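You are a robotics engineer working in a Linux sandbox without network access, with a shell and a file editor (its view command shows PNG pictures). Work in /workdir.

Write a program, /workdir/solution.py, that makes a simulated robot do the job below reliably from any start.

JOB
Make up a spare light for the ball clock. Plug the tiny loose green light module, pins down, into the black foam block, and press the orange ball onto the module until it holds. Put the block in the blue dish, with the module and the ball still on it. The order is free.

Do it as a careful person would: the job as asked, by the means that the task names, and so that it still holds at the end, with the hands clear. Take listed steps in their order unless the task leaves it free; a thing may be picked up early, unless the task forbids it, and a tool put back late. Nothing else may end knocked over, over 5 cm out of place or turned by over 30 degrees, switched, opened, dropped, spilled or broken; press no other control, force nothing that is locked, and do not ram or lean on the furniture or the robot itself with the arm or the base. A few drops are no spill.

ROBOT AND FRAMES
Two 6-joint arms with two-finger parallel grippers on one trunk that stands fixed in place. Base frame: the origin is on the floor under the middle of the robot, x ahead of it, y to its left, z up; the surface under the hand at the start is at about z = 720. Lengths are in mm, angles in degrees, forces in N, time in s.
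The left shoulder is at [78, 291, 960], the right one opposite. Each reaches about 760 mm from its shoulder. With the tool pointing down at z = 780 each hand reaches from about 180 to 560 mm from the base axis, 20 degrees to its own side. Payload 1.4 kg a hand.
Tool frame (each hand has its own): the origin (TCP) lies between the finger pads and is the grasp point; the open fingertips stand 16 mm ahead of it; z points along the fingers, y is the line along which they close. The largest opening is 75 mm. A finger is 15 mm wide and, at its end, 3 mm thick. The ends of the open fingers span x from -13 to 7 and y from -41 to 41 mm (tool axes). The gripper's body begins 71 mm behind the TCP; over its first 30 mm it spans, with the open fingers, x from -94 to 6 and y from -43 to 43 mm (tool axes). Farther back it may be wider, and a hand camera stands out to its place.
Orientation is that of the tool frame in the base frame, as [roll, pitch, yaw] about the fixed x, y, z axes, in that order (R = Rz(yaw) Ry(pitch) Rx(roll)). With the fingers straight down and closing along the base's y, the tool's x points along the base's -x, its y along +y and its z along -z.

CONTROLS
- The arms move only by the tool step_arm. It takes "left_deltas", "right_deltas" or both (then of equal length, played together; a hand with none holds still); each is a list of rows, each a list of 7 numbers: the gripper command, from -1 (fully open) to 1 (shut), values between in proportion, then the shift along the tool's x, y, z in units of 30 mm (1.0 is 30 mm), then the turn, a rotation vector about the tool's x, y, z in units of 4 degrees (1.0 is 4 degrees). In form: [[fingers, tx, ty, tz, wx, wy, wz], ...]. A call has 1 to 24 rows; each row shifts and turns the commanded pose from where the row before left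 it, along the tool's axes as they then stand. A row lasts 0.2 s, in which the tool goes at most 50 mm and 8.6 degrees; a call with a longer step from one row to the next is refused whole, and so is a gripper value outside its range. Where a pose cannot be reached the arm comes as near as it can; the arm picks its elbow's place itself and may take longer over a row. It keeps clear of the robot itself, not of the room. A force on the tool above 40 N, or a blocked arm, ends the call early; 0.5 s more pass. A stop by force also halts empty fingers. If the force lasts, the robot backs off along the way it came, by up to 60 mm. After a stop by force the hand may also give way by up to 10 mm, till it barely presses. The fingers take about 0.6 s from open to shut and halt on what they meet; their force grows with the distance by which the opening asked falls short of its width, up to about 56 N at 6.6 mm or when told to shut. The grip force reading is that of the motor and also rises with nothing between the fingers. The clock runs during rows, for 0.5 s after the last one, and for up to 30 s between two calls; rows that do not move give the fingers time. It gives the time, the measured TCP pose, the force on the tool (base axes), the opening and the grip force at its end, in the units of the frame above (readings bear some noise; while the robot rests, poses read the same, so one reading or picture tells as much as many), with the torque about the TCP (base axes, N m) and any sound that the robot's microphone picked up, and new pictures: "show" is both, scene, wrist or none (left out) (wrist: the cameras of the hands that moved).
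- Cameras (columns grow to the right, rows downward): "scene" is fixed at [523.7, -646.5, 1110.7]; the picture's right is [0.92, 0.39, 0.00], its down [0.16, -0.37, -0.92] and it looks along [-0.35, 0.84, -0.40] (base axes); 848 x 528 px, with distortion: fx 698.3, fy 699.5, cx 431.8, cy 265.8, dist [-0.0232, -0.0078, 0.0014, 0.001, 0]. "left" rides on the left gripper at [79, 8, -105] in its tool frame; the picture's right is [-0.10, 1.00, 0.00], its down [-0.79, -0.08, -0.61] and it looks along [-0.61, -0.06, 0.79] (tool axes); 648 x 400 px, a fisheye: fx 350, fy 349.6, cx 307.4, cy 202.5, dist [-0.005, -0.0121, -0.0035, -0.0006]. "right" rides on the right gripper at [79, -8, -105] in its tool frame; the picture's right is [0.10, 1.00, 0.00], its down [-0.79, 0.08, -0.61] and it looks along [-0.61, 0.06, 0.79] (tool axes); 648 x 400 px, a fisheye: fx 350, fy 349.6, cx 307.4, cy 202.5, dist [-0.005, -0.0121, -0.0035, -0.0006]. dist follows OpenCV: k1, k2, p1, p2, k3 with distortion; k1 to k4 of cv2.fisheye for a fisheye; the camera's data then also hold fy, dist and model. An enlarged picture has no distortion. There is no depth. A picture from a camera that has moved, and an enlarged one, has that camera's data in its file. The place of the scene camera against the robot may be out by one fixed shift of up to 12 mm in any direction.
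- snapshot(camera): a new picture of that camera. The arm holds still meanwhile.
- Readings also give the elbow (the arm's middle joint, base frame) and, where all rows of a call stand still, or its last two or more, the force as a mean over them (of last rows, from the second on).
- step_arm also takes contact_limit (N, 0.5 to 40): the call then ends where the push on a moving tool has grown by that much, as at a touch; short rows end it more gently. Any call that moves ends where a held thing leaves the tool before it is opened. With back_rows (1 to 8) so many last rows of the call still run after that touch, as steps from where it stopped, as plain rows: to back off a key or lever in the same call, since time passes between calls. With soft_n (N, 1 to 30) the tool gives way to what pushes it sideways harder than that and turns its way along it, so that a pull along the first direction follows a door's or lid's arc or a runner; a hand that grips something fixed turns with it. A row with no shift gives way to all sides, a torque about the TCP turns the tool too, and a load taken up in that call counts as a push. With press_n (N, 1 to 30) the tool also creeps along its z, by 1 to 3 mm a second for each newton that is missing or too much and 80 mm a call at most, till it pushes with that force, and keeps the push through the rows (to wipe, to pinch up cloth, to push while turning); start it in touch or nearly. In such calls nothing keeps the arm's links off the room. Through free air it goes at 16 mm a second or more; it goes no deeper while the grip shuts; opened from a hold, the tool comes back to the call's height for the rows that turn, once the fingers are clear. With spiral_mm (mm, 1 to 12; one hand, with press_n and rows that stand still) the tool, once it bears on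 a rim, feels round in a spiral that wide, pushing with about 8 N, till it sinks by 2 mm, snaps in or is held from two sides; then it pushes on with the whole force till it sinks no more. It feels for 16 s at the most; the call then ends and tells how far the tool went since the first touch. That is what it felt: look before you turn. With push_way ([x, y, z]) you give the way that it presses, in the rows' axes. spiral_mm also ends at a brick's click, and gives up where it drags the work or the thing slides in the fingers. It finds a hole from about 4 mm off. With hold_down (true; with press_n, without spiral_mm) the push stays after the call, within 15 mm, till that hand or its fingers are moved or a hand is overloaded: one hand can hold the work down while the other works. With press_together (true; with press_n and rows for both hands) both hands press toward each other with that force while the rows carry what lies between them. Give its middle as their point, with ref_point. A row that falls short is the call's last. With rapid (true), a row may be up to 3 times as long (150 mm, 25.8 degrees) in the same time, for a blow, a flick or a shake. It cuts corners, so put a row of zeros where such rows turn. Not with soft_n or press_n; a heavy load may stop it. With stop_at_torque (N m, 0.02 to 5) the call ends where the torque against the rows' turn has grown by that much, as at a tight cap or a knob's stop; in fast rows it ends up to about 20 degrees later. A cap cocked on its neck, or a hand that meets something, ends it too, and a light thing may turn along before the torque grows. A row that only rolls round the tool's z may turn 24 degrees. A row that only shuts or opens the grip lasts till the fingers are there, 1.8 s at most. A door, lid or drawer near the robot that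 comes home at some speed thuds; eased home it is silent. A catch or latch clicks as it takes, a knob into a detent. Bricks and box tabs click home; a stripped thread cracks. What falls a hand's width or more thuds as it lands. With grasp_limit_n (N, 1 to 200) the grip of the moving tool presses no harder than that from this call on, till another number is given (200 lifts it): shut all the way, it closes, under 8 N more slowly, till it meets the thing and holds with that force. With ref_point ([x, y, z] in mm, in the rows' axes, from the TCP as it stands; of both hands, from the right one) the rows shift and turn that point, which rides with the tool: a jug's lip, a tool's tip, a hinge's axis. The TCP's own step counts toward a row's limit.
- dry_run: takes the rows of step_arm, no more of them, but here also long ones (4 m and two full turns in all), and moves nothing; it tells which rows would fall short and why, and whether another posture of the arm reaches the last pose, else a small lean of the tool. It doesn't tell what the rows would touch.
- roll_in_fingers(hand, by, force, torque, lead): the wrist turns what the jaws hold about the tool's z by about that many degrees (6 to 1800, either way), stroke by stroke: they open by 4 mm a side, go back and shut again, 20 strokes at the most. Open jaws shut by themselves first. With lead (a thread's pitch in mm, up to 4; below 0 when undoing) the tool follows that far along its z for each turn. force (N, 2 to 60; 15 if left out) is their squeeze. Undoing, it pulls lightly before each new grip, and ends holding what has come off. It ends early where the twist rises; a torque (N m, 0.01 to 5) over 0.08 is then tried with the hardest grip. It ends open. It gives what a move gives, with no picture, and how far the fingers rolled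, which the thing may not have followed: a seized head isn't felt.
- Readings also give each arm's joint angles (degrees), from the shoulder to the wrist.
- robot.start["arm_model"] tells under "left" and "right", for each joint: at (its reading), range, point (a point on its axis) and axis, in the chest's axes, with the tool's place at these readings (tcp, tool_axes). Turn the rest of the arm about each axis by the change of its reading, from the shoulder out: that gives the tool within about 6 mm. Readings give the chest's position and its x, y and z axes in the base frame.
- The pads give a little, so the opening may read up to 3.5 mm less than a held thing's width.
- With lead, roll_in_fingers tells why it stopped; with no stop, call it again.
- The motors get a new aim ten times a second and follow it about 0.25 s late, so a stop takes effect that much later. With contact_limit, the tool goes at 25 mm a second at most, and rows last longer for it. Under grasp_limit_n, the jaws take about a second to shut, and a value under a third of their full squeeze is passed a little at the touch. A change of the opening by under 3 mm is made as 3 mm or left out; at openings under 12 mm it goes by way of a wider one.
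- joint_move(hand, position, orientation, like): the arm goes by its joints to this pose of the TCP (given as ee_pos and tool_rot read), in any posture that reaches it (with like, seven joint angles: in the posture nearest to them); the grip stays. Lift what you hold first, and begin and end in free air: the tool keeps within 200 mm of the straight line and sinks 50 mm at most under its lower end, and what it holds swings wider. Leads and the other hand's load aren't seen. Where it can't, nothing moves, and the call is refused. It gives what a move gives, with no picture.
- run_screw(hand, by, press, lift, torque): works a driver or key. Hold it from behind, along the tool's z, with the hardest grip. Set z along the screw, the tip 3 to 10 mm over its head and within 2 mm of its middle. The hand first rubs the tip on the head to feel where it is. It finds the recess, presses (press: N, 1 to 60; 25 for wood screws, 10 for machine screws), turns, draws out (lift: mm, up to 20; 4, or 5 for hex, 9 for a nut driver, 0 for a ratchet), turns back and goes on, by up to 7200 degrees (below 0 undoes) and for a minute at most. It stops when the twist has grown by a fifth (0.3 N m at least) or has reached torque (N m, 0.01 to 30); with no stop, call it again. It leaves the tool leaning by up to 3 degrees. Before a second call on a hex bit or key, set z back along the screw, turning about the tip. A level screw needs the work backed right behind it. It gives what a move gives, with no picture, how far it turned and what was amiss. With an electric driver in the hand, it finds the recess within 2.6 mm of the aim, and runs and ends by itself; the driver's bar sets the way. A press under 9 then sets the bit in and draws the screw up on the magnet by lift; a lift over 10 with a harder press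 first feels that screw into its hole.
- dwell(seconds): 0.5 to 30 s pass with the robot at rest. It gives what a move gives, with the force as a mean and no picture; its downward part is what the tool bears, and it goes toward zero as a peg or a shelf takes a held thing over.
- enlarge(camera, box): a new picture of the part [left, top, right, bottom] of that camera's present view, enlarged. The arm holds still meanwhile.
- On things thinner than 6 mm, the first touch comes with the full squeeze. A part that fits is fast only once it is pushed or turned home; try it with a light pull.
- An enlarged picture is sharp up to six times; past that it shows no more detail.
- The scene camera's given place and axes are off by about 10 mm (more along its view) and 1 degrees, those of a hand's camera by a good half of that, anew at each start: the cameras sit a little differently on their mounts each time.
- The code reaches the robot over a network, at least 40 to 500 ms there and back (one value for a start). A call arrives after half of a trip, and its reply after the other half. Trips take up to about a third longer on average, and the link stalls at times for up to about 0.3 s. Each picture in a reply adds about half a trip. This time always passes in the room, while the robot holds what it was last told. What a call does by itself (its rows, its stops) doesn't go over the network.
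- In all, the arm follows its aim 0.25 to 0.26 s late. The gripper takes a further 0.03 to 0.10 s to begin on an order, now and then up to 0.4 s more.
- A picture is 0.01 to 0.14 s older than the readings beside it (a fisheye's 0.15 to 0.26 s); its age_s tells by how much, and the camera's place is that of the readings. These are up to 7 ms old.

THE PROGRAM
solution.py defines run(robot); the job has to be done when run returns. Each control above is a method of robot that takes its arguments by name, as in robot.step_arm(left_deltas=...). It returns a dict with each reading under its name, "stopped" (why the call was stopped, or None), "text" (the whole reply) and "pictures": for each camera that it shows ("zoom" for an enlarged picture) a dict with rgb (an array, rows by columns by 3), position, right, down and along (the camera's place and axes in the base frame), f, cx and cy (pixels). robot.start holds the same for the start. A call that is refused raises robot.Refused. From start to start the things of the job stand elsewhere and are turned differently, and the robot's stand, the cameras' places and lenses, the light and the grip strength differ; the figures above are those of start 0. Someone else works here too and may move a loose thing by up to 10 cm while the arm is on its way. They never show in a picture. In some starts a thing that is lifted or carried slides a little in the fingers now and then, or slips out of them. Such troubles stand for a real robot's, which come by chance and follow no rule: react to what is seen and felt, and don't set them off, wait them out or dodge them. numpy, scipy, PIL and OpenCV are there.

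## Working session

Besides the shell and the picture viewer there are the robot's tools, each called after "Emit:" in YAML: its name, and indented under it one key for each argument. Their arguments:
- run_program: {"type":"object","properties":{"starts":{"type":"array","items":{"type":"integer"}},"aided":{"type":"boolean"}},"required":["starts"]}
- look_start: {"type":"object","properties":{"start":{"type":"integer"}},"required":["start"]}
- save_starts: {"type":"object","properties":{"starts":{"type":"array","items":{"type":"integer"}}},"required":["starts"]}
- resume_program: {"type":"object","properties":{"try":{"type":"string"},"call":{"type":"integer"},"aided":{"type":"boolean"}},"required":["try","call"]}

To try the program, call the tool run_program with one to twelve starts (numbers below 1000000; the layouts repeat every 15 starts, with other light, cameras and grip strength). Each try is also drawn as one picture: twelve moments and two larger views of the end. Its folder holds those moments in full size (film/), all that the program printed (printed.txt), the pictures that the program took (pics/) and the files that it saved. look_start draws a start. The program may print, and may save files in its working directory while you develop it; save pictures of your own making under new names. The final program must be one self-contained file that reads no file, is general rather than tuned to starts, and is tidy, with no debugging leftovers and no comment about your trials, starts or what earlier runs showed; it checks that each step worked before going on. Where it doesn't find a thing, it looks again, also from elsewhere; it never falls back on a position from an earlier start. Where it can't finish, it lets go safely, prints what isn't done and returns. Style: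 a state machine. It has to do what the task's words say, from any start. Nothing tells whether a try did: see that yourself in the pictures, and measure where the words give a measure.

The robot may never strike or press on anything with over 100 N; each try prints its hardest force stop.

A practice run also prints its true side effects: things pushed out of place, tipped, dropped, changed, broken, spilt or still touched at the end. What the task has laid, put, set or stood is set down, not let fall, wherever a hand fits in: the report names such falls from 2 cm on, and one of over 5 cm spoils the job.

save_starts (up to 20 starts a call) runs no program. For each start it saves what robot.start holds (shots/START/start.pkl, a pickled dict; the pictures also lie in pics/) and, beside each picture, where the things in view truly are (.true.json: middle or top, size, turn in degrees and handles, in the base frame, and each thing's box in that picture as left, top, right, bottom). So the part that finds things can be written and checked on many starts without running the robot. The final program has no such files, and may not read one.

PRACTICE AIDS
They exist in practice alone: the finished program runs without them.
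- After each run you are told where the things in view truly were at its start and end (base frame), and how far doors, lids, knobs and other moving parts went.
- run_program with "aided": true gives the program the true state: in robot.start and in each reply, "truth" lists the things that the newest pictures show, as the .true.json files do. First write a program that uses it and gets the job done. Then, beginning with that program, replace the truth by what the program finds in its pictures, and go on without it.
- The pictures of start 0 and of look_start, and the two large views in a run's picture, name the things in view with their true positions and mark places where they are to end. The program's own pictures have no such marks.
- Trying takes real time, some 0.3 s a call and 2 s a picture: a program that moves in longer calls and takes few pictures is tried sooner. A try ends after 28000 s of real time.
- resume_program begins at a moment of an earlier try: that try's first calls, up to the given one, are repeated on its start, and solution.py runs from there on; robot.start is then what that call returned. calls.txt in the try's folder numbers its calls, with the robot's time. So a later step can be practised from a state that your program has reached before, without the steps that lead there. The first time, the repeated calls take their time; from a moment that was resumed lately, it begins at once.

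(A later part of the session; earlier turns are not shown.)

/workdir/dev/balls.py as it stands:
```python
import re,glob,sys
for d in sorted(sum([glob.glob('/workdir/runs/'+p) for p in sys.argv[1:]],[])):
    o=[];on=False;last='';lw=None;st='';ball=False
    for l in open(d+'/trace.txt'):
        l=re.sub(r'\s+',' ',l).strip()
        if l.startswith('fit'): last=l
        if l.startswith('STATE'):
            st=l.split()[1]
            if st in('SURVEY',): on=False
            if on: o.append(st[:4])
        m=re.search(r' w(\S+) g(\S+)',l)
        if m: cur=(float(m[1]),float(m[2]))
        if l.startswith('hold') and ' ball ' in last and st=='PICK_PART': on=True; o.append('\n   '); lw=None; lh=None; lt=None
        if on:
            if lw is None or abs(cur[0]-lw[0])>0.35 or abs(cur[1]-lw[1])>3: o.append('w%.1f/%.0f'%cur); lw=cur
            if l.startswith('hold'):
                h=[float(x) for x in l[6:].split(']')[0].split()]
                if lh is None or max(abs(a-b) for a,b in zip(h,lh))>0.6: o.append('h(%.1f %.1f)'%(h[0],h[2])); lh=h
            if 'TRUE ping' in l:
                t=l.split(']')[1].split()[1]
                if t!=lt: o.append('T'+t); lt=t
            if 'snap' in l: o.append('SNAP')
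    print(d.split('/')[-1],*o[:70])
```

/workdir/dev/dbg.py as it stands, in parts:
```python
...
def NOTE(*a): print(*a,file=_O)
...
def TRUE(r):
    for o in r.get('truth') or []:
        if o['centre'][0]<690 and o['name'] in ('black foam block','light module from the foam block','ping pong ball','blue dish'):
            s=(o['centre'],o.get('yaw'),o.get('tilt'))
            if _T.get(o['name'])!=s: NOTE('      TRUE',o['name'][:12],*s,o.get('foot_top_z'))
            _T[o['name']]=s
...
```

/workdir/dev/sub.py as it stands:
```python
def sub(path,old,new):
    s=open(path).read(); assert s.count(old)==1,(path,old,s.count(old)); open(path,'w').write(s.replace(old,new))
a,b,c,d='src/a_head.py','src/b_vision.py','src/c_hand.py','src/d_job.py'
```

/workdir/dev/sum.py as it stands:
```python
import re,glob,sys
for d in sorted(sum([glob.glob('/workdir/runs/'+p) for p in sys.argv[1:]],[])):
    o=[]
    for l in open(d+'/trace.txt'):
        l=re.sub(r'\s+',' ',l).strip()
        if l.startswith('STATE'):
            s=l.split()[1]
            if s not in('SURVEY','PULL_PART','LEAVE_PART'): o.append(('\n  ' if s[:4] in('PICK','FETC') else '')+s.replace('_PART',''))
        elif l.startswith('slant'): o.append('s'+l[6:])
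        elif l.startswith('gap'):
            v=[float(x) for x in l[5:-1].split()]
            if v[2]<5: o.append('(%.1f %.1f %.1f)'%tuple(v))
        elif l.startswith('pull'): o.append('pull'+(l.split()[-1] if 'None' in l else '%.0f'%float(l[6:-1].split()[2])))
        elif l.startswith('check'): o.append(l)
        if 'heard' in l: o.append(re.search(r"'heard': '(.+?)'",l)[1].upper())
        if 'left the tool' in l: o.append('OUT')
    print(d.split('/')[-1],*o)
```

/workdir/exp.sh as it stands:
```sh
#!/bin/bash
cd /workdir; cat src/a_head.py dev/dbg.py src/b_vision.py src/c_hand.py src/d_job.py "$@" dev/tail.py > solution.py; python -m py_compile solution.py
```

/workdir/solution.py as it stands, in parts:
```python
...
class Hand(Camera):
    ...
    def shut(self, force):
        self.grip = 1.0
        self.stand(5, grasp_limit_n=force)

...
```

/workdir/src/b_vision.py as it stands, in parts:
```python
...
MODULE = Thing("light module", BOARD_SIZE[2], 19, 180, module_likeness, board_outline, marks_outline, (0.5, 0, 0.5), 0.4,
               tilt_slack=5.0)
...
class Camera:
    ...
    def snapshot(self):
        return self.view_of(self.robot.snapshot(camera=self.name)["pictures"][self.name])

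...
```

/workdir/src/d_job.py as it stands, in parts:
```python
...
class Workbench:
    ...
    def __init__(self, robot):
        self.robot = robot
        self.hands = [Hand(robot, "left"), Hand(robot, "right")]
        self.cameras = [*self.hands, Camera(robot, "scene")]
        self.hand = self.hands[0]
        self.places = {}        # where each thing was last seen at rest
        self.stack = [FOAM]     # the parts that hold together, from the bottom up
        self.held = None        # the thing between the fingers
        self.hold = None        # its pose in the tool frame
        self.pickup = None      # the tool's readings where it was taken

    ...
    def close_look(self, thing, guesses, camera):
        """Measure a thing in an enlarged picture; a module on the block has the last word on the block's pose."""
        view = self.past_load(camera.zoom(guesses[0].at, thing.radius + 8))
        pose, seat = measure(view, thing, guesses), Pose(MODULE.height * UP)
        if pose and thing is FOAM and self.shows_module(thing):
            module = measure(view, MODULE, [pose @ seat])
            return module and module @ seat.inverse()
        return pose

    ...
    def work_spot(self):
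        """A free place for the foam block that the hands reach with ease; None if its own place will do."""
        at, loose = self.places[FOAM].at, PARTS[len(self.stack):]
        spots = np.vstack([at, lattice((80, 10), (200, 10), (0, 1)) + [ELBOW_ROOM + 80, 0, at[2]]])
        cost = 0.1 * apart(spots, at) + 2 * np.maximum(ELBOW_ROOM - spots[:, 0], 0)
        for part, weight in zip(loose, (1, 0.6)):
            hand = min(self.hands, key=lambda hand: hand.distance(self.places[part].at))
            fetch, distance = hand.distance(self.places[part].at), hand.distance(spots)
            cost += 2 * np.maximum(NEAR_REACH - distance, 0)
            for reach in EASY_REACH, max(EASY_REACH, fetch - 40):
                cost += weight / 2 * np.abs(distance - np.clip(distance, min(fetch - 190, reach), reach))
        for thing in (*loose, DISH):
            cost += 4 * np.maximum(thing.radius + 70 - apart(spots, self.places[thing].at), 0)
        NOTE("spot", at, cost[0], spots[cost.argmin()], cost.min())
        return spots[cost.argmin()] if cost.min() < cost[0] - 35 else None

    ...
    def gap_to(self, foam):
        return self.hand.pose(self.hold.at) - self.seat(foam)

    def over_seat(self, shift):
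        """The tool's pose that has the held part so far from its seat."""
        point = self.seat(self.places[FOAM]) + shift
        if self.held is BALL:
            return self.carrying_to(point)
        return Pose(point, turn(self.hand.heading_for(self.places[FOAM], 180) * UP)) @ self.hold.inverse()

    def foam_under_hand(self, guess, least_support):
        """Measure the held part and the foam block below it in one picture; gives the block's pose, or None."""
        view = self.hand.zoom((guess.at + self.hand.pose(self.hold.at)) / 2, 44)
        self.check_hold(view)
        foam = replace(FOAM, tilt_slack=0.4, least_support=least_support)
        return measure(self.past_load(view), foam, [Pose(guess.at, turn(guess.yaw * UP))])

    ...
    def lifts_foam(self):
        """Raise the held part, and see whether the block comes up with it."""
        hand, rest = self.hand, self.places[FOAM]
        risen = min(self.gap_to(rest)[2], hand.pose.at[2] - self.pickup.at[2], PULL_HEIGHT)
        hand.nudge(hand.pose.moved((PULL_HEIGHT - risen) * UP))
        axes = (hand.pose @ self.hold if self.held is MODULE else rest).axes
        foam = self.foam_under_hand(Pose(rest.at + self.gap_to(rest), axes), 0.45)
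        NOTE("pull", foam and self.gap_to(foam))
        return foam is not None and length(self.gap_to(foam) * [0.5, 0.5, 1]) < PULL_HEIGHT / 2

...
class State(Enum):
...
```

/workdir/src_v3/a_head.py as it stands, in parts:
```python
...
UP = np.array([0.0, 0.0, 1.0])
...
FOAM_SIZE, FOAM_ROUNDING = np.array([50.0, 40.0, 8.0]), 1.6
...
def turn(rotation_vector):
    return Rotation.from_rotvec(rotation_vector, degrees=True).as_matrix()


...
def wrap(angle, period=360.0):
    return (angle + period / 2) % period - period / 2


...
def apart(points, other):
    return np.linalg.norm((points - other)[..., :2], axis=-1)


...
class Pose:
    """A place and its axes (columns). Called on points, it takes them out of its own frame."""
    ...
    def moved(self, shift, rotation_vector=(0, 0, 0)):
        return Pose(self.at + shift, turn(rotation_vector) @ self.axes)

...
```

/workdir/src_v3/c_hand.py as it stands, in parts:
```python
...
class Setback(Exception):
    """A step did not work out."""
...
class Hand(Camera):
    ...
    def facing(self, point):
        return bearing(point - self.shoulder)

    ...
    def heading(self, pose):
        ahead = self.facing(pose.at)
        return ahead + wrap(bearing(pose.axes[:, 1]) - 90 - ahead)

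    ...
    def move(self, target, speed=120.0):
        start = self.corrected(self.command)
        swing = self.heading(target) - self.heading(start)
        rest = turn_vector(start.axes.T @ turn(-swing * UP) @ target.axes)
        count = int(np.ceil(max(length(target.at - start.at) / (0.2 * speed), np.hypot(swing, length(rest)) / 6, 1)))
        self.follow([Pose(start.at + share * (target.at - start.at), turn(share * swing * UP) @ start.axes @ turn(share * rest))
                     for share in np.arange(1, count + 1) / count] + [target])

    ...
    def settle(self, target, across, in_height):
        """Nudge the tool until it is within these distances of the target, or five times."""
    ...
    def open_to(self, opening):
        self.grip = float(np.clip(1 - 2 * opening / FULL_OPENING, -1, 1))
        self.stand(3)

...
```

```bash
cd /workdir && python dev/sum.py '055_start217' | cut -c1-250; python dev/balls.py 055_start217 | sed 's/w[0-9./]* //g'; awk '/STATE PICK_PART/{n++} n==3' runs/055_start217/trace.txt | head -64 | sed -E 's/ rot\[[^]]*\]//; s/lead\[[^]]*\]//; s/\.0\b//g; s/array//g' | tr -s ' ' | cut -c1-150
```

```text
055_start217 
  FETCH_FOAM s0 s0 
  PICK s0 s0 BRING OUT RECOVER PUT_BACK 
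  FETCH_FOAM s0 s0 
  PICK s0 s0 SNAP BRING pullNone RECOVER BRING RECOVER BRING RECOVER PUT_BACK 
  FETCH_FOAM s0 s0 
  PICK s0 s0 BRING pullNone RECOVER BRING pullNone RECOVER BRING pullNone RECOVER PUT_BACK POP 
  FETCH_FOAM s0 s0 
  PICK s0 s0 BRING pullNone RECOVER BRING RECOVER BRING pullNone RECOVER PUT_BACK POP POP 
  FETCH_FOAM s0 s0 
  PICK s0 s0 BRING pullNone RECOVER BRING pullNone POP PRESS (0.1 -0.2 4.7) SNAP (-1.2 0.0 0.6) POP pull6 SNAP 
  PICK s20 s20 BRING PRESS (-1.9 0.0 4.0) pull10 PRESS (0.4 -0.1 4.0) pull13 RECOVER PUT_BACK 
  FETCH_FOAM s10 s10 
  PICK s15 s15 BRING PRESS (-1.6 -0.6 3.9) pull15 PRESS (-1.6 0.3 3.9) pull15
055_start217 
    h(-3.3 3.4) BRIN T135 T136 T135 PRES T136 T135 T136 h(-0.4 3.8) T135 PULL T136 PRES PULL RECO PUT_ T135 
    h(-3.3 3.5) BRIN T133 T134 T133 PRES PULL PRES T134 PULL T133 T134 T133 T135
STATE PICK_PART
 r t344.5 n7 at[ 217.3 -329.5 951.7] Fz1.7 w67.7 g0.1 
 r t345.4 n0 at[ 217.4 -329.9 951.6] Fz1.5 w67.7 g0 
slant 0
 l t348.4 n9 at[371.9 57.7 829. ] Fz0.4 w57.7 g0.1 
 fit70 light module sup 1.00 at [378.7 41.1 733.4] yaw 137 tilt 0.3
slant 0
 l t351.2 n3 at[380. 43.3 794.9] Fz0.8 w57.7 g0.1 
 fit71 light module sup 1.00 at [378.5 41. 732.5] yaw 137.1 tilt 0.1
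 l t355.3 n3 at[381.1 42. 794.7] Fz-0.1 w32.7 g0 
 l t357.8 n8 at[378.5 42. 758.6] Fz1.8 w32.7 g0 
 fit72 light module sup 1.00 at [378.1 39.9 732. ] yaw 137.1 tilt 0.2
 l t360.4 n3 at[378.3 41.1 750.5] Fz2.6 w32.7 g0.1 
 l t361.8 n2 at[378.1 41.1 745.6] Fz1.6 w32.7 g0.1 
 l t364.8 n5 at[377.9 40.3 745.7] Fz2 w19.2 g14.3 {'grasp_limit_n': 15} 
 TRUE black foam b [385, 57, 724] 176 0 [720, 728]
 TRUE light module [385, 57, 732] -44 0 [728, 736]
 fit73 light module sup 1.00 at [378.2 40.1 732. ] yaw -42.9 tilt 0.3
hold [-0.4 0.1 13.7] [ 0.1 179.6 -0.2]
STATE BRING_PART
 l t367.6 n6 at[377.9 41.5 762.4] Fz-3.3 w19.2 g14.2 
 TRUE black foam b [384, 57, 740] 176 0 [735, 744]
 TRUE light module [384, 57, 748] -44 0 [744, 752]
 fit74 light module sup 0.97 at [377.9 41.5 749.1] yaw -42.8 tilt 0.6
hold [-0.1 0. 13.3] [ 0.1 179.9 -0.3]
 fit75 foam block sup 0.16 at [384.7 31.5 737.1] yaw -37.2 tilt 0
pull None
 l t370.4 n4 at[377.1 42.8 777.6] Fz-1.7 w19.2 g14.2 
 TRUE black foam b [383, 58, 755] 176 0 [750, 759]
 TRUE light module [383, 57, 763] -44 0 [759, 767]
 l t372.3 n5 at[355.1 -4.4 782.6] Fz0.9 w19.2 g14.2 
 TRUE black foam b [364, 13, 760] 170 0 [755, 764]
 TRUE light module [364, 13, 768] -50 0 [764, 772]
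 fit76 light module sup 1.00 at [355.4 -4.8 768.9] yaw -49.4 tilt 0.6
hold [-0.5 0. 13.7] [ 0. 179.6 -0.2]
 fit77 foam block sup 0.78 at [356.8 -19.3 736. ] yaw 81 tilt 0.6
 l t376.6 n6 at[414.7 7.5 785.5] Fz0.6 w19.2 g14.1 
 TRUE black foam b [421, 21, 763] 175 1 [758, 767]
 TRUE light module [420, 21, 771] -45 1 [767, 775]
 fit78 light module sup 1.00 at [415.1 7.2 771.8] yaw -43.4 tilt 0.7
hold [-0.5 0. 13.7] [ 0. 179.5 -0.1]
 fit79 foam block sup 0.78 at [418. -7.1 738.8] yaw 87 tilt 0.8
 l t381.1 n6 at[414.7 6.6 796.8] Fz-1.8 w19.2 g14.4 
 TRUE black foam b [420, 22, 773] 176 1 [769, 777]
 TRUE light module [420, 22, 781] -45 1 [777, 785]
 l t383.3 n7 at[405.6 -77.5 808.7] Fz0.1 w19.2 g14.2 {'left hand out of reach, approached as far as the arm can': "row 6 (row 6: the arm can't take th
 TRUE black foam b [394, -38, 763] 168 2 [758, 768]
 TRUE light module [394, -38, 771] -52 2 [766, 776]
 fit80 light module sup 1.00 at [406.4 -78.3 795.1] yaw -51.1 tilt 3.1
hold [-0.4 0. 13.7] [ 0.1 179.6 -0.2]
 fit81 foam block sup 0.80 at [408. -93.3 763.7] yaw 79.4 tilt 3
STATE RECOVER
 l t389.4 n10 at[403.7 -74.7 772.5] Fz-1.9 w19.2 g14.1 
 TRUE black foam b [406, -50, 746] 168 1 [741, 750]
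 TRUE light module [405, -50, 754] -52 1 [749, 758]
STATE BRING_PART
 l t390.9 n3 at[410.2 -78. 783.2] Fz0.5 w19.2 g14.1 
 TRUE black foam b [422, -66, 766] 168 7 [758, 773]
 TRUE light module [421, -66, 774] -52 7 [768, 779]
 fit82 light module sup 0.96 at [411. -78.8 769.9] yaw -50.8 tilt 4.3
hold [-0.1 0. 13.3] [ 0.2 179.9 -0.5]
 fit83 foam block sup 0.12 at [422. -73.8 751.8] yaw -43.5 tilt 0
pull None
STATE RECOVER
```

```bash
cd /workdir && cat > dev/tr.sh <<'E'
#!/bin/bash
# usage: tr.sh run from to
sed -n "$2,$3p" /workdir/runs/$1/trace.txt | sed -E 's/ rot\[[^]]*\]//; s/lead\[[^]]*\]//; s/\.0\b//g; s/array//g; s/\[7[0-9]+, 7[0-9]+\]$//; s/ Fz[-0-9.]+//; s/TRUE //; s/light module/mod/; s/black foam b/foam/; s/foam block/foam/' | tr -s ' ' | cut -c1-${4:-110}
E
chmod +x dev/tr.sh; grep -n -E "STATE|snap|left the" runs/055_start217/trace.txt | head -16 | cut -c1-40; grep -n "TRUE ping" runs/055_start217/trace.txt | head -4; grep -h -o "'left hand out of reach.*" runs/055_start217/trace.txt | head -3 | cut -c1-400; grep -l "approached as far" runs/0[45]*/trace.txt
```

```text
5:STATE SURVEY
25:STATE FETCH_FOAM
54:STATE SURVEY
71:STATE PICK_PART
88:STATE BRING_PART
98: l t103.5 n18 at[372.9  11.1 771.9] l
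100:STATE RECOVER
102:STATE PUT_BACK
105:STATE SURVEY
124:STATE FETCH_FOAM
159:STATE SURVEY
176:STATE PICK_PART
191: l t203.2 n5 at[342.2 116.4 744.4] l
195:STATE BRING_PART
228:STATE RECOVER
232:STATE BRING_PART
4:      TRUE ping pong ba [480.0, -40.0, 740.0] -90.0 0 [720.0, 760.0]
628:      TRUE ping pong ba [483.0, -41.0, 740.0] -90.0 8 [717.0, 763.0]
631:      TRUE ping pong ba [483.0, -41.0, 740.0] -90.0 7 [717.0, 763.0]
636:      TRUE ping pong ba [498.0, -47.0, 740.0] -95.0 45 [708.0, 772.0]
'left hand out of reach, approached as far as the arm can': "row 6 (row 6: the arm can't take that pose from this posture; short by 3.0 mm and 0.0 degrees)"}
runs/055_start217/trace.txt
```

```bash
cd /workdir && dev/tr.sh 055_start217 96 100; echo ...; dev/tr.sh 055_start217 118 158 | grep -v fit; echo ...; dev/tr.sh 055_start217 191 194; echo ...; dev/tr.sh 055_start217 612 640 | grep -v -E "fit|hold"
```

```text
 l t99.9 n4 at[373.2 10.8 763. ] w19.3 g12.7 
 mod [380, 25, 745] -111 0 
 l t103.5 n18 at[372.9 11.1 771.9] w0 g13.9 stopped in row 13 (left hand): the held thing left the tool; the c
 mod [380, 25, 732] -48 0 
STATE RECOVER
...
found ball right [489.3 -49.3 740. ]
locate dish [('l', ([287.7, -80.8]), 0.98), ('r', ([293.9, -67.5]), 1), ('s', ([303.1, -77. ]), 0.99), ('s', (
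found dish right [298. -59.6 742. ]
spot [395.6 21.3 728. ] 292.5182589526214 [350. 120. 728.] 50.96212877894232
STATE FETCH_FOAM
spot [395.6 21.3 728. ] 292.5182589526214 [350. 120. 728.] 50.96212877894232
 r t127.4 n6 at[ 217.3 -331.1 950.9] w67.7 g0 
 r t128.3 n0 at[ 217.3 -330.6 950.9] w67.7 g0 
slant 0
 l t131.8 n12 at[399.4 23.1 828.9] w38 g0.1 
slant 0
 l t134.8 n3 at[382.2 11.4 790.6] w38 g0.1 
 l t138 n3 at[382. 11.6 790.3] w68 g0.2 
 l t140.3 n7 at[376.3 12.7 756.1] w68 g0 
 l t142 n4 at[377.8 11. 758.2] w68 g0.1 
 l t145.6 n6 at[376.9 11.5 744.8] w68 g0.2 
 l t146.9 n2 at[377.5 11.4 740.2] w68 g0.1 
 l t150.8 n5 at[376.9 11.1 738.9] w39.7 g5.9 {'grasp_limit_n': 7} 
 l t153.5 n9 at[377.2 11.9 772.1] w39.7 g5.6 
 foam [383, 27, 756] 172 0 
 mod [380, 25, 764] -48 0 
 l t156.4 n10 at[347.7 121.7 772. ] w39.7 g6.5 
 foam [350, 132, 758] -178 1 
 mod [347, 130, 766] -38 1 
 l t158.8 n7 at[348.3 119.7 746.4] w39.7 g5.7 
 foam [352, 131, 733] -178 0 
 mod [349, 129, 741] -38 0 
 l t160.3 n3 at[347.2 121.6 738.1] w39.7 g6 
 foam [350, 132, 725] -178 0 
 mod [347, 130, 733] -38 0 
 l t161.7 n2 at[346.6 120.3 736.7] w39.7 g6.4 
 foam [350, 132, 724] -178 0 
 mod [347, 130, 732] -38 0 
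 l t163 n2 at[347.6 121.5 736.5] w39.7 g6 
 l t164.7 n3 at[348.3 115. 737.4] w57.6 g0.1 
 l t167.2 n8 at[347.9 118. 805.9] w57.7 g0.1 
...
 l t203.2 n5 at[342.2 116.4 744.4] w19.2 g13 {'grasp_limit_n': 15} {'heard': 'snap'}
 foam [349, 130, 724] -178 0 
 fit33 mod sup 1.00 at [343.3 115.7 730.7] yaw -37 tilt 0.3
hold [-1.4 0.1 13.7] [ 0.4 179.7 -0.3]
...
 l t560.3 n10 at[425.7 -49.7 769.4] w19.2 g13.1 
 foam [422, -23, 743] 173 0 
 mod [422, -23, 751] -47 0 
STATE BRING_PART
 l t562 n3 at[434. -56.7 787.1] w19.2 g13.4 
 foam [433, -33, 759] 173 3 
 mod [432, -33, 767] -47 3 
 l t563.3 n2 at[430.1 -55.6 784.4] w19.2 g13.2 
 foam [430, -31, 758] 173 3 
 mod [430, -31, 766] -47 3 
 l t567.5 n3 at[438.6 -61.1 778.4] w19.2 g13.4 
 foam [440, -40, 751] 173 5 
 mod [439, -39, 759] -47 5 
 ping pong ba [483, -41, 740] -90 8 
STATE RECOVER
 l t570.5 n10 at[438.6 -61. 778.4] w19.2 g13.7 
 ping pong ba [483, -41, 740] -90 7 
STATE BRING_PART
 l t572.5 n5 at[445.7 -66.6 759. ] w19.2 g13.6 
 foam [449, -49, 734] 173 7 
 mod [449, -48, 742] -47 7 
 ping pong ba [498, -47, 740] -95 45 
pull None
```

```bash
cd /workdir && python - <<'E'
exec(open('dev/sub.py').read())
sub(d,'''        self.held = None        # the thing''','''        self.skew = 0.0         # how the module is turned on the block
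        self.held = None        # the thing''')
sub(d,"Pose(MODULE.height * UP)\n","Pose(MODULE.height * UP, turn(self.skew * UP))\n")
sub(d,'''        axes = (hand.pose @ self.hold if self.held is MODULE else rest).axes
        foam = self.foam_under_hand(Pose(rest.at + self.gap_to(rest), axes), 0.45)
        NOTE("pull", foam and self.gap_to(foam))
''','''        foam = self.foam_under_hand(rest.moved(self.gap_to(rest)), 0.45)
        NOTE("pull", foam and self.gap_to(foam))
        if foam and self.held is MODULE:
            self.skew = (hand.pose @ self.hold).yaw - foam.yaw
''')
sub(d,'''        spots = np.vstack([at, lattice''','''        if apart(self.places[loose[0]].at, at) < FOAM_SIZE[1] / 2:
            return None
        spots = np.vstack([at, lattice''')
sub(d,'None if its own place will do."""','None if it had better stay."""')
E
cat > dev/e15.py <<'E'
class J2(Job):
    done=0
    def bring_part(self):
        s=super().bring_part()
        if self.held is MODULE and s is State.PRESS_PART and self.done<3:
            self.done+=1; self.setbacks-=1
            g=np.random.default_rng(int(abs(self.robot.start['left_ee_pos'][0])*10)+self.done)
            r,a,y=g.uniform(20,42),g.uniform(0,360),g.uniform(-60,60)
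            if self.done==3: r=g.uniform(0,3)
            NOTE('slant DROP %.0f %.0f %.0f'%(r,a,y))
            t=self.over_seat(turn(a*UP)[:,0]*r+14*UP); h=self.hand
            y=wrap(h.heading(t)+y-h.facing(t.at),180)+h.facing(t.at)-h.heading(t)
            t=t.moved(0,y*UP); h.move(t); h.settle(t,2,3); h.open_to(27); TRUE(h.robot.snapshot(camera=h.name))
            raise Setback('dropped')
        return s
def run(robot): J2(robot).run()
E
./exp.sh dev/e15.py
```

```text
(no output)
```

```bash
cd /workdir && sed -i "s/h.open_to(27); /h.open_to(27); h.shut(15); /" dev/e15.py && ./exp.sh dev/e15.py && grep -c "h.shut(15)" solution.py
```

```text
1
```

Emit:
run_program:
  starts: [217,224,225,226,227,228,229,230]
  aided: true

```text
start 217: the program ran to its end; ended at 603 s after 652 calls; force stops 0; side effects: none; picture: runs/056_start217/film.png
truly, at the start (base frame, mm): black foam block middle [410.0, -49.0, 724.0], turned 163.0 degrees; light module from the foam block middle [316.0, 189.0, 724.0], turned -94.0 degrees; blue dish middle [284.0, -76.0, 731.0], turned -145.0 degrees; tester contact slider middle [497.0, 279.0, 745.0], slid to -0.0 (shut 0.0, open 12.0); ping pong ball middle [480.0, -40.0, 740.0], turned -90.0 degrees; cell tester middle [515.0, 310.0, 733.0], turned -90.0 degrees; alkaline cell middle [468.0, 440.0, 729.0], turned -90.0 degrees; alkaline cell middle [488.0, 440.0, 729.0], turned -90.0 degrees; small cell tray middle [500.0, 440.0, 726.0], turned -90.0 degrees; rechargeable cell middle [508.0, 440.0, 729.0], turned -90.0 degrees; rechargeable cell middle [528.0, 440.0, 729.0], turned -90.0 degrees; green carrier board middle [545.0, -355.0, 757.0], turned -86.0 degrees; offcut tin middle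 [635.0, -245.0, 761.0], turned -84.0 degrees; ping pong ball middle [765.0, 58.0, 755.0], turned -104.0 degrees; ping pong ball middle [753.0, 8.0, 755.0], turned -104.0 degrees; seconds light module middle [765.0, 58.0, 736.0], turned -104.0 degrees
truly, at the end (base frame, mm): black foam block middle [283.0, -76.0, 726.0], turned -172.0 degrees; light module from the foam block middle [283.0, -76.0, 734.0], turned -172.0 degrees; blue dish middle [284.0, -76.0, 731.0], turned -145.0 degrees; ping pong ball middle [283.0, -76.0, 753.0], turned -77.0 degrees; tester contact slider middle [497.0, 279.0, 745.0], slid to -0.0 (shut 0.0, open 12.0); alkaline cell middle [468.0, 440.0, 729.0], turned -90.0 degrees; alkaline cell middle [488.0, 440.0, 729.0], turned -90.0 degrees; cell tester middle [515.0, 310.0, 733.0], turned -90.0 degrees; green carrier board middle [545.0, -355.0, 757.0], turned -86.0 degrees; small cell tray middle [500.0, 440.0, 726.0], turned -90.0 degrees; rechargeable cell middle [508.0, 440.0, 729.0], turned -90.0 degrees; rechargeable cell middle [528.0, 440.0, 729.0], turned -90.0 degrees; offcut tin middle [635.0, -245.0, 761.0], turned -84.0 degrees; sponge middle [500.0, 555.0, 736.0]
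truly, parts that move: tester contact slider slides from 0 (shut) to 12 (open) mm: -0 at the start, -0 to -0 on the way, -0 at the end
BRING_PART: dropped
BRING_PART: dropped
BRING_PART: dropped
The spare light stands in the dish.

start 224: the program ran to its end; ended at 523 s after 654 calls; force stops 0; side effects: none; picture: runs/056_start224/film.png
truly, at the start (base frame, mm): black foam block middle [494.0, 175.0, 724.0], turned 75.0 degrees; light module from the foam block middle [367.0, 92.0, 724.0], turned -17.0 degrees; blue dish middle [332.0, -145.0, 731.0], turned -64.0 degrees; tester contact slider middle [597.0, 328.0, 745.0], slid to -0.0 (shut 0.0, open 12.0); ping pong ball middle [580.0, 10.0, 740.0], turned -90.0 degrees; cell tester middle [615.0, 360.0, 733.0], turned -90.0 degrees; alkaline cell middle [568.0, 490.0, 729.0], turned -90.0 degrees; alkaline cell middle [588.0, 490.0, 729.0], turned -90.0 degrees; green carrier board middle [645.0, -305.0, 757.0], turned -86.0 degrees; small cell tray middle [600.0, 490.0, 726.0], turned -90.0 degrees; rechargeable cell middle [608.0, 490.0, 729.0], turned -90.0 degrees
truly, at the end (base frame, mm): black foam block middle [331.0, -145.0, 726.0], turned 34.0 degrees; light module from the foam block middle [331.0, -145.0, 734.0], turned 34.0 degrees; blue dish middle [332.0, -145.0, 731.0], turned -64.0 degrees; ping pong ball middle [331.0, -145.0, 753.0], turned -120.0 degrees; tester contact slider middle [597.0, 328.0, 745.0], slid to -0.0 (shut 0.0, open 12.0); cell tester middle [615.0, 360.0, 733.0], turned -90.0 degrees
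truly, parts that move: tester contact slider slides from 0 (shut) to 12 (open) mm: -0 at the start, -0 to -0 on the way, -0 at the end
BRING_PART: dropped
BRING_PART: dropped
BRING_PART: dropped
The spare light stands in the dish.

start 225: the program ran to its end; ended at 745 s after 862 calls; force stops 0; side effects: none; picture: runs/056_start225/film.png
truly, at the start (base frame, mm): black foam block middle [396.0, 63.0, 724.0], turned -21.0 degrees; light module from the foam block middle [271.0, 194.0, 724.0], turned 134.0 degrees; blue dish middle [351.0, -160.0, 731.0], turned -145.0 degrees; ping pong ball middle [480.0, -40.0, 740.0], turned -90.0 degrees; tester contact slider middle [497.0, 278.0, 745.0], slid to -0.0 (shut 0.0, open 12.0); cell tester middle [515.0, 310.0, 733.0], turned -90.0 degrees; green carrier board middle [545.0, -355.0, 757.0], turned -86.0 degrees; sleeve offcut middle [622.0, -240.0, 757.0], turned -98.0 degrees; offcut tin middle [635.0, -245.0, 761.0], turned -84.0 degrees; sleeve offcut middle [635.0, -245.0, 757.0], turned -84.0 degrees; sleeve offcut middle [648.0, -250.0, 757.0], turned -70.0 degrees; bare copper lead middle [605.0, -330.0, 754.0], turned -70.0 degrees; alkaline cell middle [468.0, 440.0, 729.0], turned -90.0 degrees; alkaline cell middle [488.0, 440.0, 729.0], turned -90.0 degrees; rechargeable cell middle [508.0, 440.0, 729.0], turned -90.0 degrees; small cell tray middle [500.0, 440.0, 726.0], turned -90.0 degrees
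truly, at the end (base frame, mm): black foam block middle [350.0, -161.0, 726.0], turned -57.0 degrees; light module from the foam block middle [350.0, -161.0, 734.0], turned 123.0 degrees; blue dish middle [351.0, -160.0, 731.0], turned -145.0 degrees; ping pong ball middle [350.0, -161.0, 753.0], turned -96.0 degrees; tester contact slider middle [497.0, 278.0, 745.0], slid to -0.0 (shut 0.0, open 12.0); alkaline cell middle [468.0, 440.0, 729.0], turned -90.0 degrees; alkaline cell middle [488.0, 440.0, 729.0], turned -90.0 degrees; cell tester middle [515.0, 310.0, 733.0], turned -90.0 degrees; green carrier board middle [545.0, -355.0, 757.0], turned -86.0 degrees; small cell tray middle [500.0, 440.0, 726.0], turned -90.0 degrees; rechargeable cell middle [508.0, 440.0, 729.0], turned -90.0 degrees; rechargeable cell middle [528.0, 440.0, 729.0], turned -90.0 degrees; sleeve offcut middle [622.0, -240.0, 757.0], turned -98.0 degrees; bare copper lead middle [605.0, -330.0, 754.0], turned -70.0 degrees; offcut tin middle [635.0, -245.0, 761.0], turned -84.0 degrees; sleeve offcut middle [635.0, -245.0, 757.0], turned -84.0 degrees
truly, parts that move: tester contact slider slides from 0 (shut) to 12 (open) mm: -0 at the start, -0 to -0 on the way, -0 at the end; top right parts cabinet drawer slides from 0 (shut) to 125 (open) mm: 0 at the start, 0 to 0 on the way, 0 at the end; second right parts cabinet drawer slides from 0 (shut) to 125 (open) mm: 0 at the start, 0 to 0 on the way, 0 at the end; third right parts cabinet drawer slides from 0 (shut) to 125 (open) mm: 0 at the start, 0 to 0 on the way, 0 at the end
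BRING_PART: stopped in row 7 (left hand): the held thing left the tool; the commanded pose is now the measured one
BRING_PART: dropped
BRING_PART: dropped
BRING_PART: stopped in row 6 (left hand): the held thing left the tool; the commanded pose is now the measured one
BRING_PART: dropped
The spare light stands in the dish.

start 226: the program ran to its end; ended at 558 s after 627 calls; force stops 0; side effects: none; picture: runs/056_start226/film.png
truly, at the start (base frame, mm): black foam block middle [475.0, 58.0, 724.0], turned -63.0 degrees; light module from the foam block middle [339.0, 164.0, 724.0], turned 78.0 degrees; blue dish middle [329.0, -182.0, 731.0], turned -127.0 degrees; ping pong ball middle [530.0, -40.0, 740.0], turned -90.0 degrees; green carrier board middle [595.0, -355.0, 757.0], turned -86.0 degrees; tester contact slider middle [547.0, 278.0, 745.0], slid to -0.0 (shut 0.0, open 12.0); offcut tin middle [685.0, -245.0, 761.0], turned -84.0 degrees; cell tester middle [565.0, 310.0, 733.0], turned -90.0 degrees; soldering iron middle [690.0, -465.0, 787.0], turned 0.0 degrees; brass wool pot middle [715.0, -385.0, 763.0], turned -90.0 degrees
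truly, at the end (base frame, mm): black foam block middle [331.0, -181.0, 726.0], turned -124.0 degrees; light module from the foam block middle [331.0, -181.0, 734.0], turned 85.0 degrees; blue dish middle [329.0, -182.0, 731.0], turned -127.0 degrees; ping pong ball middle [331.0, -181.0, 753.0], turned -95.0 degrees; alkaline cell middle [518.0, 440.0, 729.0], turned -90.0 degrees; tester contact slider middle [547.0, 278.0, 745.0], slid to -0.0 (shut 0.0, open 12.0); alkaline cell middle [538.0, 440.0, 729.0], turned -90.0 degrees; cell tester middle [565.0, 310.0, 733.0], turned -90.0 degrees; green carrier board middle [595.0, -355.0, 757.0], turned -86.0 degrees; small cell tray middle [550.0, 440.0, 726.0], turned -90.0 degrees; rechargeable cell middle [558.0, 440.0, 729.0], turned -90.0 degrees; rechargeable cell middle [578.0, 440.0, 729.0], turned -90.0 degrees
truly, parts that move: tester contact slider slides from 0 (shut) to 12 (open) mm: -0 at the start, -0 to -0 on the way, -0 at the end
BRING_PART: dropped
BRING_PART: dropped
BRING_PART: dropped
The spare light stands in the dish.

start 227: the program ran to its end; ended at 531 s after 656 calls; force stops 0; side effects: none; picture: runs/056_start227/film.png
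truly, at the start (base frame, mm): black foam block middle [430.0, 14.0, 724.0], turned 63.0 degrees; light module from the foam block middle [372.0, 194.0, 724.0], turned 170.0 degrees; blue dish middle [243.0, -95.0, 731.0], turned 16.0 degrees; ping pong ball middle [480.0, -90.0, 740.0], turned -90.0 degrees; tester contact slider middle [497.0, 229.0, 745.0], slid to -0.0 (shut 0.0, open 12.0); offcut tin middle [635.0, -295.0, 761.0], turned -84.0 degrees; green carrier board middle [545.0, -405.0, 757.0], turned -86.0 degrees; cell tester middle [515.0, 260.0, 733.0], turned -90.0 degrees; yellow jumper wire middle [701.0, -56.0, 749.0]; alkaline cell middle [468.0, 390.0, 729.0], turned -90.0 degrees; alkaline cell middle [488.0, 390.0, 729.0], turned -90.0 degrees; barrel power plug middle [764.0, -216.0, 801.0], turned -158.0 degrees; red timekeeper module middle [732.0, -121.0, 734.0], turned -104.0 degrees; black jumper wire middle [758.0, -133.0, 775.0]; ping pong ball middle [742.0, -89.0, 755.0], turned -104.0 degrees; small cell tray middle [500.0, 390.0, 726.0], turned -90.0 degrees
truly, at the end (base frame, mm): black foam block middle [240.0, -96.0, 726.0], turned 54.0 degrees; light module from the foam block middle [240.0, -96.0, 734.0], turned 54.0 degrees; blue dish middle [243.0, -95.0, 731.0], turned 16.0 degrees; ping pong ball middle [240.0, -96.0, 753.0], turned -67.0 degrees; alkaline cell middle [468.0, 390.0, 729.0], turned -90.0 degrees; alkaline cell middle [488.0, 390.0, 729.0], turned -90.0 degrees; tester contact slider middle [497.0, 229.0, 745.0], slid to -0.0 (shut 0.0, open 12.0); small cell tray middle [500.0, 390.0, 726.0], turned -90.0 degrees; rechargeable cell middle [508.0, 390.0, 729.0], turned -90.0 degrees; cell tester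 middle [515.0, 260.0, 733.0], turned -90.0 degrees; rechargeable cell middle [528.0, 390.0, 729.0], turned -90.0 degrees; sponge middle [500.0, 505.0, 736.0]; green carrier board middle [545.0, -405.0, 757.0], turned -86.0 degrees; offcut tin middle [635.0, -295.0, 761.0], turned -84.0 degrees; red flat cell tub middle [480.0, 605.0, 745.0], turned -90.0 degrees
truly, parts that move: tester contact slider slides from 0 (shut) to 12 (open) mm: -0 at the start, -0 to -0 on the way, -0 at the end; third right parts cabinet drawer slides from 0 (shut) to 125 (open) mm: 0 at the start, 0 to 0 on the way, 0 at the end; bottom right parts cabinet drawer slides from 0 (shut) to 125 (open) mm: 0 at the start, 0 to 0 on the way, 0 at the end
BRING_PART: dropped
BRING_PART: dropped
BRING_PART: dropped
The spare light stands in the dish.

start 228: the program ran to its end; ended at 491 s after 676 calls; force stops 0; side effects: none; picture: runs/056_start228/film.png
truly, at the start (base frame, mm): black foam block middle [461.0, -111.0, 724.0], turned -136.0 degrees; light module from the foam block middle [327.0, 45.0, 724.0], turned 171.0 degrees; blue dish middle [245.0, -114.0, 731.0], turned -172.0 degrees; ping pong ball middle [530.0, -90.0, 740.0], turned -90.0 degrees; green carrier board middle [595.0, -405.0, 757.0], turned -86.0 degrees; tester contact slider middle [547.0, 228.0, 745.0], slid to -0.0 (shut 0.0, open 12.0); offcut tin middle [685.0, -295.0, 761.0], turned -84.0 degrees
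truly, at the end (base frame, mm): black foam block middle [242.0, -114.0, 726.0], turned -94.0 degrees; light module from the foam block middle [242.0, -114.0, 734.0], turned -116.0 degrees; blue dish middle [242.0, -115.0, 731.0], turned -171.0 degrees; ping pong ball middle [242.0, -114.0, 753.0], turned -69.0 degrees; alkaline cell middle [518.0, 390.0, 729.0], turned -90.0 degrees; alkaline cell middle [538.0, 390.0, 729.0], turned -90.0 degrees; tester contact slider middle [547.0, 228.0, 745.0], slid to -0.0 (shut 0.0, open 12.0); small cell tray middle [550.0, 390.0, 726.0], turned -90.0 degrees; rechargeable cell middle [558.0, 390.0, 729.0], turned -90.0 degrees; cell tester middle [565.0, 260.0, 733.0], turned -90.0 degrees; rechargeable cell middle [578.0, 390.0, 729.0], turned -90.0 degrees; sponge middle [550.0, 505.0, 736.0]; green carrier board middle [595.0, -405.0, 757.0], turned -86.0 degrees
truly, parts that move: tester contact slider slides from 0 (shut) to 12 (open) mm: -0 at the start, -0 to -0 on the way, -0 at the end; top right parts cabinet drawer slides from 0 (shut) to 125 (open) mm: 0 at the start, 0 to 0 on the way, 0 at the end; second right parts cabinet drawer slides from 0 (shut) to 125 (open) mm: 0 at the start, 0 to 0 on the way, 0 at the end
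BRING_PART: dropped
BRING_PART: dropped
BRING_PART: dropped
The spare light stands in the dish.

start 229: the program ran to its end; ended at 916 s after 955 calls; force stops 0; side effects: led spare tipped; picture: runs/056_start229/film.png
truly, at the start (base frame, mm): black foam block middle [473.0, 59.0, 724.0], turned 124.0 degrees; light module from the foam block middle [363.0, 260.0, 724.0], turned 121.0 degrees; blue dish middle [320.0, -106.0, 731.0], turned -98.0 degrees; tester contact slider middle [497.0, 278.0, 745.0], slid to -0.0 (shut 0.0, open 12.0); ping pong ball middle [480.0, -40.0, 740.0], turned -90.0 degrees; cell tester middle [515.0, 310.0, 733.0], turned -90.0 degrees; green carrier board middle [545.0, -355.0, 757.0], turned -86.0 degrees; sleeve offcut middle [622.0, -240.0, 757.0], turned -98.0 degrees; offcut tin middle [635.0, -245.0, 761.0], turned -84.0 degrees; sleeve offcut middle [635.0, -245.0, 757.0], turned -84.0 degrees; alkaline cell middle [468.0, 440.0, 729.0], turned -90.0 degrees; alkaline cell middle [488.0, 440.0, 729.0], turned -90.0 degrees; bare copper lead middle [605.0, -330.0, 754.0], turned -70.0 degrees; small cell tray middle [500.0, 440.0, 726.0], turned -90.0 degrees; rechargeable cell middle [508.0, 440.0, 729.0], turned -90.0 degrees; rechargeable cell middle [528.0, 440.0, 729.0], turned -90.0 degrees
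truly, at the end (base frame, mm): black foam block middle [342.0, 26.0, 724.0], turned 114.0 degrees; light module from the foam block middle [290.0, 14.0, 724.0], turned -65.0 degrees; blue dish middle [320.0, -106.0, 731.0], turned -98.0 degrees; tester contact slider middle [497.0, 278.0, 745.0], slid to -0.0 (shut 0.0, open 12.0); cell tester middle [515.0, 310.0, 733.0], turned -90.0 degrees; green carrier board middle [545.0, -355.0, 757.0], turned -86.0 degrees; alkaline cell middle [468.0, 440.0, 729.0], turned -90.0 degrees; ping pong ball middle [480.0, -40.0, 740.0], turned -90.0 degrees; sleeve offcut middle [622.0, -240.0, 757.0], turned -98.0 degrees; alkaline cell middle [488.0, 440.0, 729.0], turned -90.0 degrees; bare copper lead middle [605.0, -330.0, 754.0], turned -70.0 degrees; rechargeable cell middle [508.0, 440.0, 729.0], turned -90.0 degrees; small cell tray middle [500.0, 440.0, 726.0], turned -90.0 degrees; offcut tin middle [635.0, -245.0, 761.0], turned -84.0 degrees; sleeve offcut middle [635.0, -245.0, 757.0], turned -84.0 degrees; rechargeable cell middle [528.0, 440.0, 729.0], turned -90.0 degrees
truly, parts that move: tester contact slider slides from 0 (shut) to 12 (open) mm: -0 at the start, -0 to -0 on the way, -0 at the end; third right parts cabinet drawer slides from 0 (shut) to 125 (open) mm: 0 at the start, 0 to 0 on the way, 0 at the end; bottom right parts cabinet drawer slides from 0 (shut) to 125 (open) mm: 0 at the start, 0 to 0 on the way, 0 at the end; top right parts cabinet drawer slides from 0 (shut) to 125 (open) mm: 0 at the start, 0 to 0 on the way, 0 at the end; second right parts cabinet drawer slides from 0 (shut) to 125 (open) mm: 0 at the start, 0 to 0 on the way, 0 at the end
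BRING_PART: dropped
BRING_PART: stopped in row 4 (left hand): the held thing left the tool; the commanded pose is now the measured one
SURVEY: the light module is nowhere in sight
SURVEY: the light module is nowhere in sight
SURVEY: the light module is nowhere in sight
SURVEY: the light module is nowhere in sight
SURVEY: the light module is nowhere in sight
SURVEY: the light module is nowhere in sight
SURVEY: the light module is nowhere in sight
SURVEY: the light module is nowhere in sight
SURVEY: the light module is nowhere in sight
SURVEY: the light module is nowhere in sight
SURVEY: the light module is nowhere in sight
SURVEY: the light module is nowhere in sight
Not done: the module is not plugged into the foam block; the ball is not on the module; the block is not in the dish.

start 230: the program ran to its end; ended at 587 s after 811 calls; force stops 0; side effects: none; picture: runs/056_start230/film.png
truly, at the start (base frame, mm): black foam block middle [508.0, 105.0, 724.0], turned 102.0 degrees; light module from the foam block middle [395.0, 76.0, 724.0], turned -48.0 degrees; blue dish middle [457.0, -146.0, 731.0], turned 121.0 degrees; ping pong ball middle [580.0, -40.0, 740.0], turned -90.0 degrees; green carrier board middle [645.0, -355.0, 757.0], turned -86.0 degrees; alkaline cell middle [568.0, 440.0, 729.0], turned -90.0 degrees; alkaline cell middle [588.0, 440.0, 729.0], turned -90.0 degrees; small cell tray middle [600.0, 440.0, 726.0], turned -90.0 degrees; rechargeable cell middle [608.0, 440.0, 729.0], turned -90.0 degrees; sponge middle [600.0, 555.0, 736.0]; offcut tin middle [735.0, -245.0, 761.0], turned -84.0 degrees; rechargeable cell middle [628.0, 440.0, 729.0], turned -90.0 degrees; red flat cell tub middle [580.0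, 655.0, 745.0], turned -90.0 degrees; tester contact slider middle [597.0, 278.0, 745.0], slid to -0.0 (shut 0.0, open 12.0)
truly, at the end (base frame, mm): black foam block middle [459.0, -149.0, 726.0], turned -175.0 degrees; light module from the foam block middle [459.0, -149.0, 734.0], turned 55.0 degrees; blue dish middle [457.0, -146.0, 731.0], turned 121.0 degrees; ping pong ball middle [459.0, -149.0, 753.0], turned -95.0 degrees; alkaline cell middle [568.0, 440.0, 729.0], turned -90.0 degrees; tester contact slider middle [597.0, 278.0, 745.0], slid to -0.0 (shut 0.0, open 12.0); alkaline cell middle [588.0, 440.0, 729.0], turned -90.0 degrees
truly, parts that move: tester contact slider slides from 0 (shut) to 12 (open) mm: -0 at the start, -0 to -0 on the way, -0 at the end; black binding post turns from 0 (shut) to 270 (open) degrees: -0 at the start, -0 to -0 on the way, -0 at the end
BRING_PART: dropped
BRING_PART: dropped
BRING_PART: dropped
PULL_PART: the ball does not go home
The spare light stands in the dish.
```

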